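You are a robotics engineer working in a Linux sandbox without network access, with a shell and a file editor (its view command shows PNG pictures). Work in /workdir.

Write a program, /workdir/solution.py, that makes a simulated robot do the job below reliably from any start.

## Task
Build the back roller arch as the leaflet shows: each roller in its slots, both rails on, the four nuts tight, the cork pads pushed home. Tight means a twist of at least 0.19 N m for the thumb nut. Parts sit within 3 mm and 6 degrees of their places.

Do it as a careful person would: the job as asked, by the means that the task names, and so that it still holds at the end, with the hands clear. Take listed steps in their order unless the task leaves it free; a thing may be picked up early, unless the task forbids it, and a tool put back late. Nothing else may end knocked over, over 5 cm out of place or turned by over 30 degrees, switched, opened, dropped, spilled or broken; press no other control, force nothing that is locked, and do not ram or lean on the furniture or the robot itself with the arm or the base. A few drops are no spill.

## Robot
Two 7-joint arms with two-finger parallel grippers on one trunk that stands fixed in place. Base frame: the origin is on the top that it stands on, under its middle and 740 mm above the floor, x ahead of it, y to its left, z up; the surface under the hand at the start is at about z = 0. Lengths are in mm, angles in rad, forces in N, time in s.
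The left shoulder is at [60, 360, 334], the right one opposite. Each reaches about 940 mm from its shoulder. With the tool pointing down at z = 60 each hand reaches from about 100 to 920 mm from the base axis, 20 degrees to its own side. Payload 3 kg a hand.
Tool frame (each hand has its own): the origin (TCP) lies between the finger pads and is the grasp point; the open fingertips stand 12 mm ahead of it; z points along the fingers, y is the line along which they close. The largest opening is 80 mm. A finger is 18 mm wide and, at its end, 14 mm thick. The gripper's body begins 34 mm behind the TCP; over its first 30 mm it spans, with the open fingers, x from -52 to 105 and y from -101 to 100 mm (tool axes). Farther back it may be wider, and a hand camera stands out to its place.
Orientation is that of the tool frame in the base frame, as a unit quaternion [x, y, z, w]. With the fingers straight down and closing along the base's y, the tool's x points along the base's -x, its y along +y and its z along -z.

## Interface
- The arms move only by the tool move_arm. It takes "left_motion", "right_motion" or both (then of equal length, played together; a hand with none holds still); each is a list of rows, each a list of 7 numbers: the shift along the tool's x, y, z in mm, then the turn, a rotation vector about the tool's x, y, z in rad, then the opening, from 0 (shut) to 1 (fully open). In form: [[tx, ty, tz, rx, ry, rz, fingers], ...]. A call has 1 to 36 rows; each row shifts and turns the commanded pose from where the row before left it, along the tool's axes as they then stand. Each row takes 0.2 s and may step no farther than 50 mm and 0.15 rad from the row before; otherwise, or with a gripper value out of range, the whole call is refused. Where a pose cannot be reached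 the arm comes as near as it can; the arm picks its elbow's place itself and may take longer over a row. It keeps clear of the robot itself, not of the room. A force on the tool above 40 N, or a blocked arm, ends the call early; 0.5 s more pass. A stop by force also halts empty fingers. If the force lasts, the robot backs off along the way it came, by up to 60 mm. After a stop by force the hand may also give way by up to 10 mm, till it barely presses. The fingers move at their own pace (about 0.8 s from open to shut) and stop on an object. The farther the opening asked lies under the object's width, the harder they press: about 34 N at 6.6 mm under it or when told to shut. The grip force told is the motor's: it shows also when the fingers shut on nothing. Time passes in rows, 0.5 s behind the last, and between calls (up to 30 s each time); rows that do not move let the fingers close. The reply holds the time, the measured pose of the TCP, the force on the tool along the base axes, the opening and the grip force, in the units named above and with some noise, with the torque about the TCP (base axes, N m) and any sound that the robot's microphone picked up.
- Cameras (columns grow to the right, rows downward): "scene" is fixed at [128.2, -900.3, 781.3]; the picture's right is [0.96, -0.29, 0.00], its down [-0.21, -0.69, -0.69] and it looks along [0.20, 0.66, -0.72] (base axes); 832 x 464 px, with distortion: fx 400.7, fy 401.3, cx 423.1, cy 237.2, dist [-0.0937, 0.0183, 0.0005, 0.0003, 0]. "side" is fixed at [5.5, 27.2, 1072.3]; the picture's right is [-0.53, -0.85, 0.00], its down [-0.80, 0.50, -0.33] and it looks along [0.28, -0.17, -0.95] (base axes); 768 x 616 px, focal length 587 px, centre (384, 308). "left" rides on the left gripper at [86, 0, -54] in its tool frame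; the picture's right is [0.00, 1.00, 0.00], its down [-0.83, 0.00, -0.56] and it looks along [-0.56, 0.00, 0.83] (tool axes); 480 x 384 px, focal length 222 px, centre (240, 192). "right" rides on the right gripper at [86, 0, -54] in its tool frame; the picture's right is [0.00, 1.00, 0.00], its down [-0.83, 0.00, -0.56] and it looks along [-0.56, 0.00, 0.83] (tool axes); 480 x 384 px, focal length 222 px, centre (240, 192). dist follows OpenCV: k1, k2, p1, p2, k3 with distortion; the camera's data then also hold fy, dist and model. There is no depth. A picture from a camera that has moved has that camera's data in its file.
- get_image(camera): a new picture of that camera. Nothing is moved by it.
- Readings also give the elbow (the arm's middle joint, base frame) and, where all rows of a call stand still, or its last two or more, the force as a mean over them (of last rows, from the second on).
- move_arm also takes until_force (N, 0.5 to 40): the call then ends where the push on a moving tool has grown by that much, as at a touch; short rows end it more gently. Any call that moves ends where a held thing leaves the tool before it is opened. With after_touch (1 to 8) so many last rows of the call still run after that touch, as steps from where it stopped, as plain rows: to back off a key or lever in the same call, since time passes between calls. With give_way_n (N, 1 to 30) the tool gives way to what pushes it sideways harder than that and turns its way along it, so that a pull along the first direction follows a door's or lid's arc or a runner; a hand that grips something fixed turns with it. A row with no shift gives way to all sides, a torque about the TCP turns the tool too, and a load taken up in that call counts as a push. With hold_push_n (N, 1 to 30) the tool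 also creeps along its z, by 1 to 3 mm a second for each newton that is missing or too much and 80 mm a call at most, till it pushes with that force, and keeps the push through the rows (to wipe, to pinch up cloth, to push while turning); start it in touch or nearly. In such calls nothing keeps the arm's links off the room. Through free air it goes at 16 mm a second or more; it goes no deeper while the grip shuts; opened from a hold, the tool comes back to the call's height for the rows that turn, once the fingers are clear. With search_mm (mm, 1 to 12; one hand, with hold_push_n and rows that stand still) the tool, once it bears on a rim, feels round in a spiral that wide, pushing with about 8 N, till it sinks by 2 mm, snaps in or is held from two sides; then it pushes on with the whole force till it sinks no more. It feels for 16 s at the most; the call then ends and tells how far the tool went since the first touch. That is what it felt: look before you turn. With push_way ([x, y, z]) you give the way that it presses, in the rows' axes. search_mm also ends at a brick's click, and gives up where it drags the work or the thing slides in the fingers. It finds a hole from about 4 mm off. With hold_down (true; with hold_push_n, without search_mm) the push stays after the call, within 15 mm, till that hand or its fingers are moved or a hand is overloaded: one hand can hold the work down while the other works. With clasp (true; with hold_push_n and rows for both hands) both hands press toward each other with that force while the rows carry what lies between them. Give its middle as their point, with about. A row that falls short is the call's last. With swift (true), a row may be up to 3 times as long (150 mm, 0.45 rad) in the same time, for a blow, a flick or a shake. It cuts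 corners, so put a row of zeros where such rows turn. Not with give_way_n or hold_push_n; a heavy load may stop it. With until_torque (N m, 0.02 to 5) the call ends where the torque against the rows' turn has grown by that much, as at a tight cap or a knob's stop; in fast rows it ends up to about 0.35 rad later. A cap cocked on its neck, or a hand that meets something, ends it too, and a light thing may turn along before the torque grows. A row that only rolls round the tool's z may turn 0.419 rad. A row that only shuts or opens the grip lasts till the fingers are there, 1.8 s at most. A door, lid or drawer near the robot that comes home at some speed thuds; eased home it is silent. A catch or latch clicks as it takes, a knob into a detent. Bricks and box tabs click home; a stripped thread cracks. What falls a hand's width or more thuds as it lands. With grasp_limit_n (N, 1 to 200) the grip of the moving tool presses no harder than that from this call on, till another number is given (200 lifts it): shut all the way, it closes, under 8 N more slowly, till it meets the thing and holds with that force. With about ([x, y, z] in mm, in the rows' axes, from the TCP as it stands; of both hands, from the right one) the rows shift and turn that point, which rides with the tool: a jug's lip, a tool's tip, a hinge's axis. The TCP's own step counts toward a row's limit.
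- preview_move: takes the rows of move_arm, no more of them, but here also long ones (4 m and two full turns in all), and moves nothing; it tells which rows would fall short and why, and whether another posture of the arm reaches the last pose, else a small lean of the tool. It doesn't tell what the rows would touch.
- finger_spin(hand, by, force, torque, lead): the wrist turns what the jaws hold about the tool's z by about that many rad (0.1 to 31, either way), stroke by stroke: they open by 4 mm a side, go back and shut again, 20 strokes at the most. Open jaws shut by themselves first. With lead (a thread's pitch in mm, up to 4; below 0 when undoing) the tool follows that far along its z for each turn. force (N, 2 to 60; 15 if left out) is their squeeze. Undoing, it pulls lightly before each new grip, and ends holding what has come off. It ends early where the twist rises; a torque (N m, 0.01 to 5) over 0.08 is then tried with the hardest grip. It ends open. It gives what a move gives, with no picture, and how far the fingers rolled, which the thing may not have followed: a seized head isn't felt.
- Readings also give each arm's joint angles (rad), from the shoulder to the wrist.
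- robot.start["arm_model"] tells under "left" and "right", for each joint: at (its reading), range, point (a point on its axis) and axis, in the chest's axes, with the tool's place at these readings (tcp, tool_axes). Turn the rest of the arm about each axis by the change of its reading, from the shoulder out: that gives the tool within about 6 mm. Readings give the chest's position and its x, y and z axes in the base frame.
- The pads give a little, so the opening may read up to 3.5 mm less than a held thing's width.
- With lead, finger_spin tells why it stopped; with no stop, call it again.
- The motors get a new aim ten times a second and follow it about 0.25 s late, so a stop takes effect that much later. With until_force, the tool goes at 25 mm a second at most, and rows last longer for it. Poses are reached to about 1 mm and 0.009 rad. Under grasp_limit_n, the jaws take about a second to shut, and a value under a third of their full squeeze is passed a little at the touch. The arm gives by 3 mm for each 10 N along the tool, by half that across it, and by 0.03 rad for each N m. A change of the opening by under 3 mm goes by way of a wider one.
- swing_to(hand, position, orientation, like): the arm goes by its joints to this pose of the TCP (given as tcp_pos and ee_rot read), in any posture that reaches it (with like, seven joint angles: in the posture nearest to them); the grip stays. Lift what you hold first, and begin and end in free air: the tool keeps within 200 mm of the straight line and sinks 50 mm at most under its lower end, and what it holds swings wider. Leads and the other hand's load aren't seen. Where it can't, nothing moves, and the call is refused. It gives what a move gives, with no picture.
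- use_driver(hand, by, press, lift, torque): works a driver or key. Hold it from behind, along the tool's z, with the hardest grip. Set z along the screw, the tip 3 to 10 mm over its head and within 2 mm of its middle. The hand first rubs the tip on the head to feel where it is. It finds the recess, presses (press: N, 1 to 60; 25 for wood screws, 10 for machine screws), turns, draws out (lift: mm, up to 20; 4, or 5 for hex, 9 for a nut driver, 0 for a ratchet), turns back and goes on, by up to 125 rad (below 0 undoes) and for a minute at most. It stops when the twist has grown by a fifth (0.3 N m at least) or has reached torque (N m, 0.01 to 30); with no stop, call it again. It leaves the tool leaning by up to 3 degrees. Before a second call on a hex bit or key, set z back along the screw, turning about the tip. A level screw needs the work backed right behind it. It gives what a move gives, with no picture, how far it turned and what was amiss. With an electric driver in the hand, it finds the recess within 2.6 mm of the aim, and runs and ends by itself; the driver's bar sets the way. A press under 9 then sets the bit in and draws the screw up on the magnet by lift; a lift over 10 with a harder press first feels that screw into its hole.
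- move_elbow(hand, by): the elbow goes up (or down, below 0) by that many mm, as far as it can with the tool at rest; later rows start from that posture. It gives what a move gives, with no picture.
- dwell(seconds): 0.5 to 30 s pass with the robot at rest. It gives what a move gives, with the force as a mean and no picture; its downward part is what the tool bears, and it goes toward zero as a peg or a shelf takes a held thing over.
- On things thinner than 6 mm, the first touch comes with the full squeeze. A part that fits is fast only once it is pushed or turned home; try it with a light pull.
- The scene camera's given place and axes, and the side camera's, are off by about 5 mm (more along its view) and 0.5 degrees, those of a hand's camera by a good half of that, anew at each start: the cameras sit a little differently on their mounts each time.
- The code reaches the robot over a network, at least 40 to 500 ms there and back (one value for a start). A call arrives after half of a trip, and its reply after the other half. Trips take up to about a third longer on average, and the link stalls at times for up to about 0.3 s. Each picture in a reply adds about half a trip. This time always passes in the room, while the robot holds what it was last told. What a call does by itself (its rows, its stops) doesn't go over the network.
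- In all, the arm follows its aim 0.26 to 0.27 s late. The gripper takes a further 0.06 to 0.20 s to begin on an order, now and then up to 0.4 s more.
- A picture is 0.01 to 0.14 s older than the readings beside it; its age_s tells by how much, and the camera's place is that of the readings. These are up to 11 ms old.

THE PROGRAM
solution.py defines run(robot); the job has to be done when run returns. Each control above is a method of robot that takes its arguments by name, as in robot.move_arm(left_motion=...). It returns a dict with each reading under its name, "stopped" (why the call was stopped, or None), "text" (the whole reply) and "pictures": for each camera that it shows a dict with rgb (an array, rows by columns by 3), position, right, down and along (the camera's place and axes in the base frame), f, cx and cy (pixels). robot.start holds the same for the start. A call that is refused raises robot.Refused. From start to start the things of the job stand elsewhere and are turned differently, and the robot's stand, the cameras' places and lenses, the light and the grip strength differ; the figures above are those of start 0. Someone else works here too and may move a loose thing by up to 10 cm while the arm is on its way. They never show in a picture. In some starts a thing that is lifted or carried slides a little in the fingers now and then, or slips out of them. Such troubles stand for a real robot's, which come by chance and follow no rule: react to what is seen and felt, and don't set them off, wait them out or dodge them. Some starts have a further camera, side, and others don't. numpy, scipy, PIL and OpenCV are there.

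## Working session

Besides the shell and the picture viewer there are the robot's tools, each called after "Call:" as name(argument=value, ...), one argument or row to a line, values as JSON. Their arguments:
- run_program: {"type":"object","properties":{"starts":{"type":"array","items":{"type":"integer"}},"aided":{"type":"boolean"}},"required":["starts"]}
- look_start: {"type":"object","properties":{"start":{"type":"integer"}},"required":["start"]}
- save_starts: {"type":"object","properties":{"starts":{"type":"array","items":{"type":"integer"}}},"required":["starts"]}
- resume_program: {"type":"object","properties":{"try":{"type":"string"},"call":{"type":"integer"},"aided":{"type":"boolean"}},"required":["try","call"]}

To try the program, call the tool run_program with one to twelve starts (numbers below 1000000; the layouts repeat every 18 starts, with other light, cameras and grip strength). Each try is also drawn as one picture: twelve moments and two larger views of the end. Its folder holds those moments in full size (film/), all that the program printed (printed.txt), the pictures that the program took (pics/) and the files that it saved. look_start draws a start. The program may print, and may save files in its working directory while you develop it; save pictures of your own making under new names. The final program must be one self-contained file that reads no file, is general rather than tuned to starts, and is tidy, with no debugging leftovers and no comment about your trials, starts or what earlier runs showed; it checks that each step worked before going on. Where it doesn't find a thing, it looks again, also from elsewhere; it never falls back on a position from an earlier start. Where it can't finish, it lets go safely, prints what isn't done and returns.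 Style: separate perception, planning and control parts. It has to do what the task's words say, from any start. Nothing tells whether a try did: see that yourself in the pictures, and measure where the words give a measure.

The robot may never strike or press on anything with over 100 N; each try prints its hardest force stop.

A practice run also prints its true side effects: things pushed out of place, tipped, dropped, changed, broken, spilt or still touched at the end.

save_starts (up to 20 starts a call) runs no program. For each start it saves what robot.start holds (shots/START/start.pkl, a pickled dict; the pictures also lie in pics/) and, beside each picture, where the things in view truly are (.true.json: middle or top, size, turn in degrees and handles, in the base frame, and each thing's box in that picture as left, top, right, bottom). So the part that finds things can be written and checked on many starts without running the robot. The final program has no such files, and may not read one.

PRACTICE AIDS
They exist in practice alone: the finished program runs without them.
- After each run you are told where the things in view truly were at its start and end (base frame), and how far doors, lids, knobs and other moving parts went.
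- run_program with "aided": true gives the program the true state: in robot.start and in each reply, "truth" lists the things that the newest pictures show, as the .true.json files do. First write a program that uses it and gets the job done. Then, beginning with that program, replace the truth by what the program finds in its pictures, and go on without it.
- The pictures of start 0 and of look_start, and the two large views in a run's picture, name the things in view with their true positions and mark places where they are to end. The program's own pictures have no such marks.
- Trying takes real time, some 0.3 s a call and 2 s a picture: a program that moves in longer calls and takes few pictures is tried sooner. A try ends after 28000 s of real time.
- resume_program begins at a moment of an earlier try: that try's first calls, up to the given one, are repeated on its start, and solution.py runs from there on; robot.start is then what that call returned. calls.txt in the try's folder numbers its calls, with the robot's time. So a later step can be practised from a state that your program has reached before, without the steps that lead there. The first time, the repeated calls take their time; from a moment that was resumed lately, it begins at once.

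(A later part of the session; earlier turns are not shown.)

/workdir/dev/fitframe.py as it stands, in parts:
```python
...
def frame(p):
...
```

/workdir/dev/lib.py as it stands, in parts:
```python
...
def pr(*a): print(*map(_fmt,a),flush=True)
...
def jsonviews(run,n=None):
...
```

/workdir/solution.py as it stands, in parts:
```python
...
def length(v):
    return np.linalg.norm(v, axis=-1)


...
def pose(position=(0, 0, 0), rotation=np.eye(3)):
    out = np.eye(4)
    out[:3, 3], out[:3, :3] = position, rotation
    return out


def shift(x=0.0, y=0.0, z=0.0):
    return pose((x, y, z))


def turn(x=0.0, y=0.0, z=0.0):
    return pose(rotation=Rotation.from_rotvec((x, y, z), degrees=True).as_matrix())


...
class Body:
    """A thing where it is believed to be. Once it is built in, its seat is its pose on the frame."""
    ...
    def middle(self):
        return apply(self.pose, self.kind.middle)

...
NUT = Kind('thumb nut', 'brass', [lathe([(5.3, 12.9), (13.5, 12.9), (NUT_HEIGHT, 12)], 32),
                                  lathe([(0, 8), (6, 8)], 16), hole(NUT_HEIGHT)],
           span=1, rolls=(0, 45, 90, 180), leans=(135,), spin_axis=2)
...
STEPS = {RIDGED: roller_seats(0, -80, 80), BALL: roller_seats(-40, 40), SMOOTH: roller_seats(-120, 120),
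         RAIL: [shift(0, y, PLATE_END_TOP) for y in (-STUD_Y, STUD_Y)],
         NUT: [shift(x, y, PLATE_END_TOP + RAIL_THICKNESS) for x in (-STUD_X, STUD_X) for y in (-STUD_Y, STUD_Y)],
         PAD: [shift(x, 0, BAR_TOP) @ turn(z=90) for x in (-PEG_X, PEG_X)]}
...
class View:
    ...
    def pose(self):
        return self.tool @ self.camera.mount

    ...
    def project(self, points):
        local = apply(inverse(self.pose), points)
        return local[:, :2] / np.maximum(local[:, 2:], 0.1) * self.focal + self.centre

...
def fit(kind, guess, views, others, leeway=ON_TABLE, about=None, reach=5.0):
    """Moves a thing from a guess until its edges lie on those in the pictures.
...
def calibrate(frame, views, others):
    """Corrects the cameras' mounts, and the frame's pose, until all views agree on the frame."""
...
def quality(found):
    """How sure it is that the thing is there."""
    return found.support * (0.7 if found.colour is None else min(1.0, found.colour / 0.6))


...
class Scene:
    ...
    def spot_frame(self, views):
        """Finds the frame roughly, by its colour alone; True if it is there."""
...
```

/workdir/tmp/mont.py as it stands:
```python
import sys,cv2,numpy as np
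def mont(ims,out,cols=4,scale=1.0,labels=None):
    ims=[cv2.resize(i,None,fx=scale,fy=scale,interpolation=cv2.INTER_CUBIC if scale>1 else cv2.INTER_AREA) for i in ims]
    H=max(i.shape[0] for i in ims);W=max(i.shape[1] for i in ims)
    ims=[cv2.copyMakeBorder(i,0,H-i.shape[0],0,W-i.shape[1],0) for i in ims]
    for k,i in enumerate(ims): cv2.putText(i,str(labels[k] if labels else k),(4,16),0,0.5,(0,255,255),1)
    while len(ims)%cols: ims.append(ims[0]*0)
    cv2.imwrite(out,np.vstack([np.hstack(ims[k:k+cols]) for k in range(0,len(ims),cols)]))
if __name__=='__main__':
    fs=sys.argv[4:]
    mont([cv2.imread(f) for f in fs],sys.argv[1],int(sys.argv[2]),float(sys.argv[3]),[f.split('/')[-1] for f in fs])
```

View /workdir/tmp/m.png

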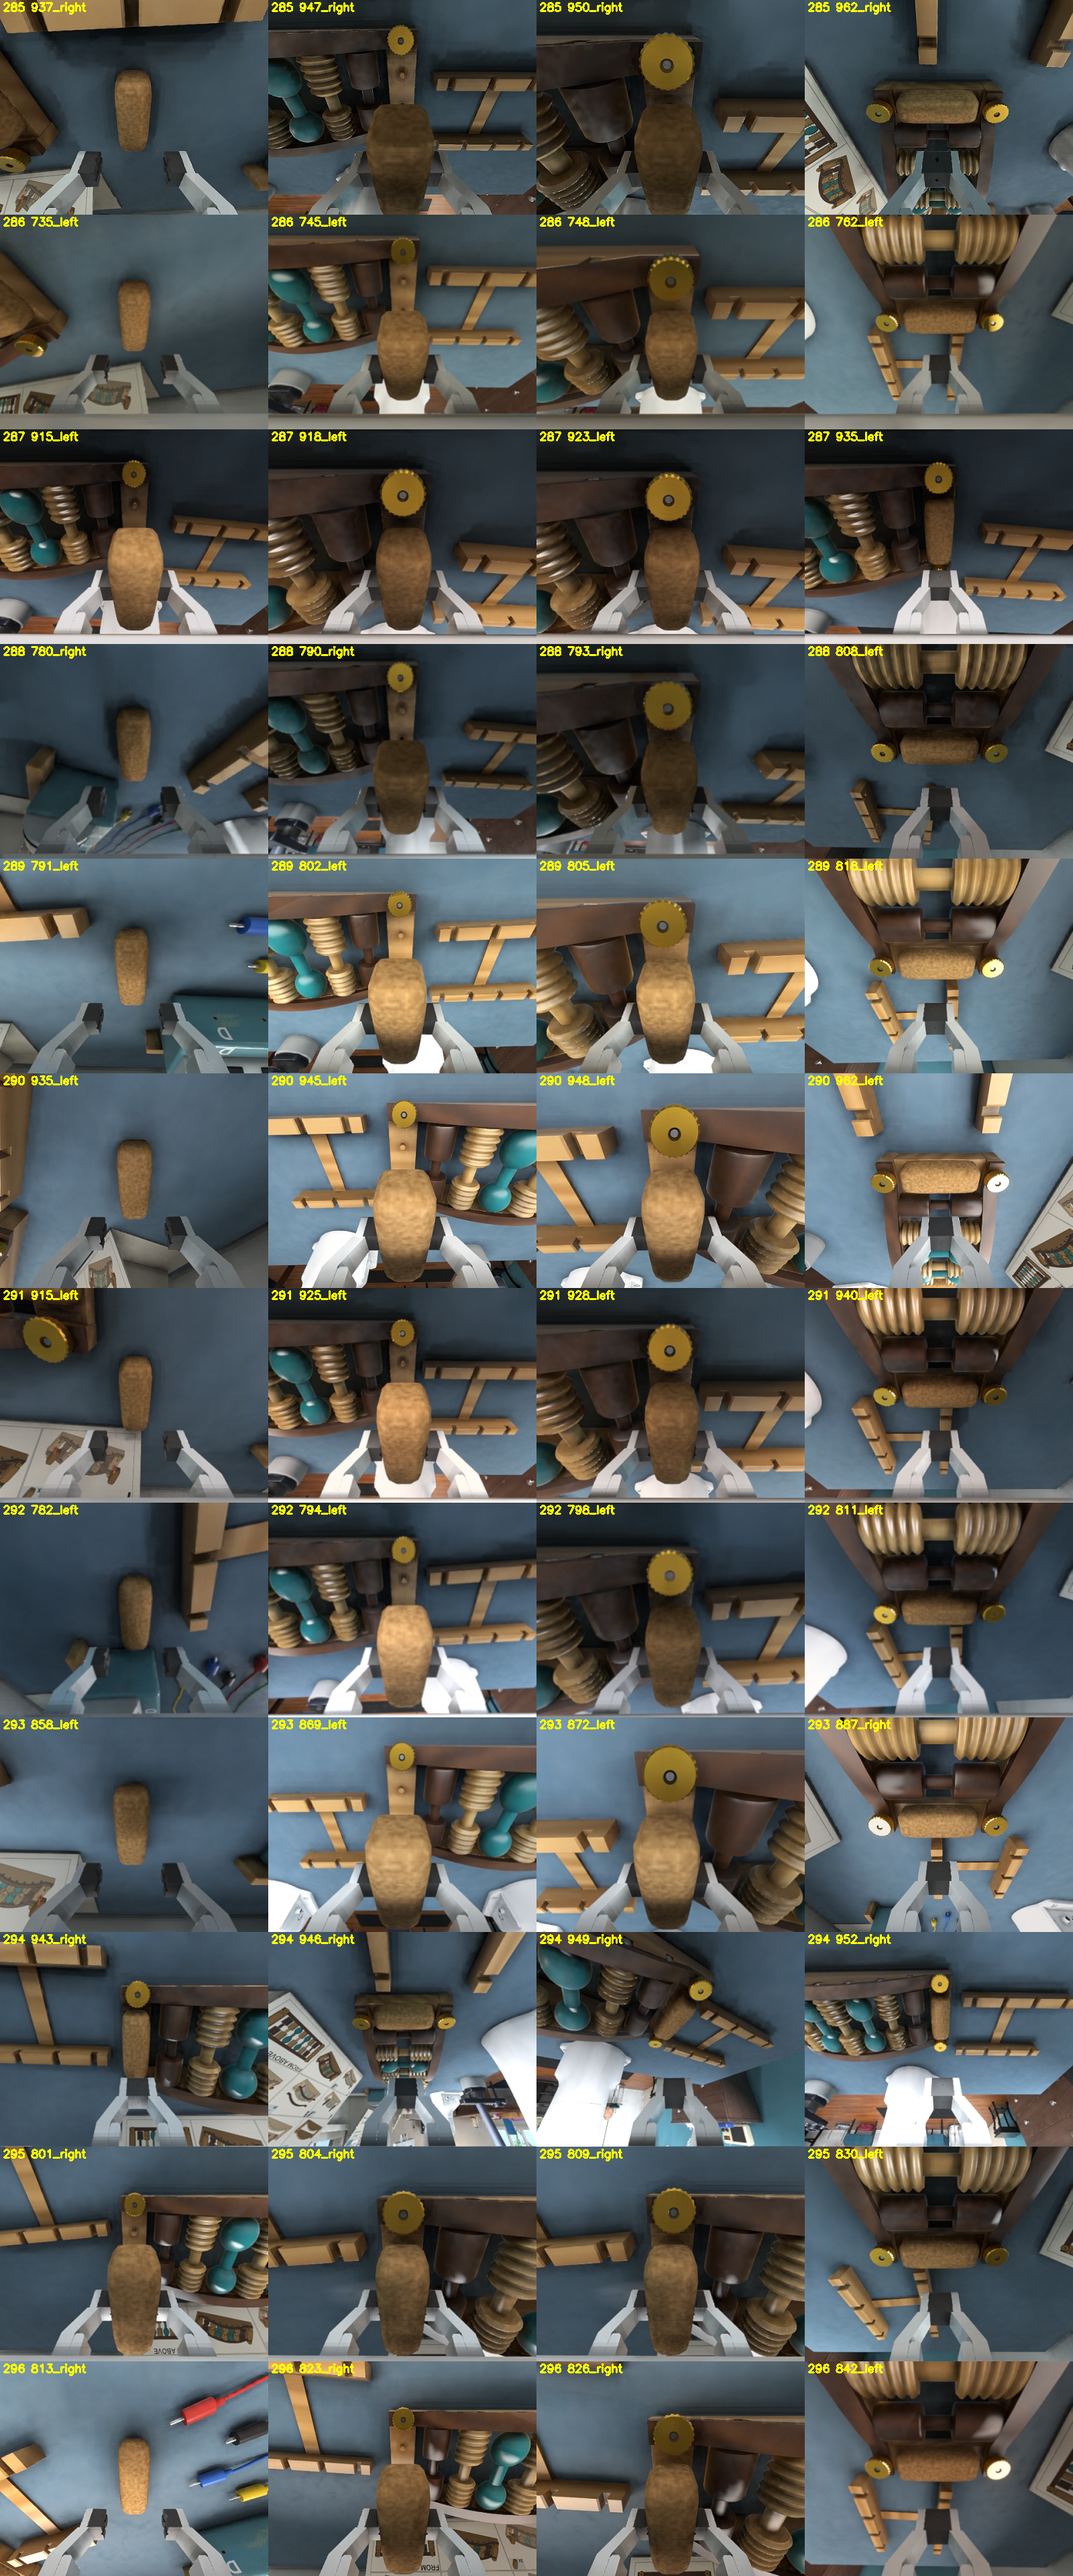

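```bash
cd /workdir/dev && cat > t96.py <<'E'
from lib import *
S,V,arms=jsonviews('052_start296')
S.spot_frame(V[:8]);calibrate(S.frame,V[:14],[])
S.frame.pose=shift(349,-179,0)@turn(z=-88.6)
late=V[-14:]
for seat in STEPS[NUT]:
    P=S.frame.pose@seat;b=Body(NUT,P)
    near=[v for v in late if length(v.eye-b.middle)<300 and (q:=v.project(b.middle[None])[0])[0]>20 and q[0]<460 and 20<q[1]<240]
    f=fit(NUT,P,near,[S.frame],np.array([10,10,10,.02,.02,.02]))
    pr('seat',b.middle.round(1),'measured',f.body.middle.round(1),'views',len(near),'quality',quality(f),'in last picture',V[-1].project(b.middle[None])[0].round())
E
grep -n "^ON_TABLE\|ON_TABLE =" ../src/*.py; python3 t96.py; cd ..; cmp solution.py tmp/final_v5.py && echo final
```

```text
../src/40_perception.py:131:ON_TABLE = (30, 30, 0.02, 0.01, 0.01, 20)
seat [279.  -14.7  44.5] measured [280.2 -14.7  45. ] views 2 quality 0.38 in last picture [-147618. -614293.]
seat [410.9 -11.4  44.5] measured [411.8 -10.8  44.7] views 3 quality 0.75 in last picture [ 145946. -612698.]
seat [ 287.1 -346.6   44.5] measured [ 287.4 -345.9   43.8] views 6 quality 0.37 in last picture [133. 189.]
seat [ 419.  -343.3   44.5] measured [ 418.4 -341.2   46.5] views 2 quality 0.59 in last picture [341. 190.]
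final
```

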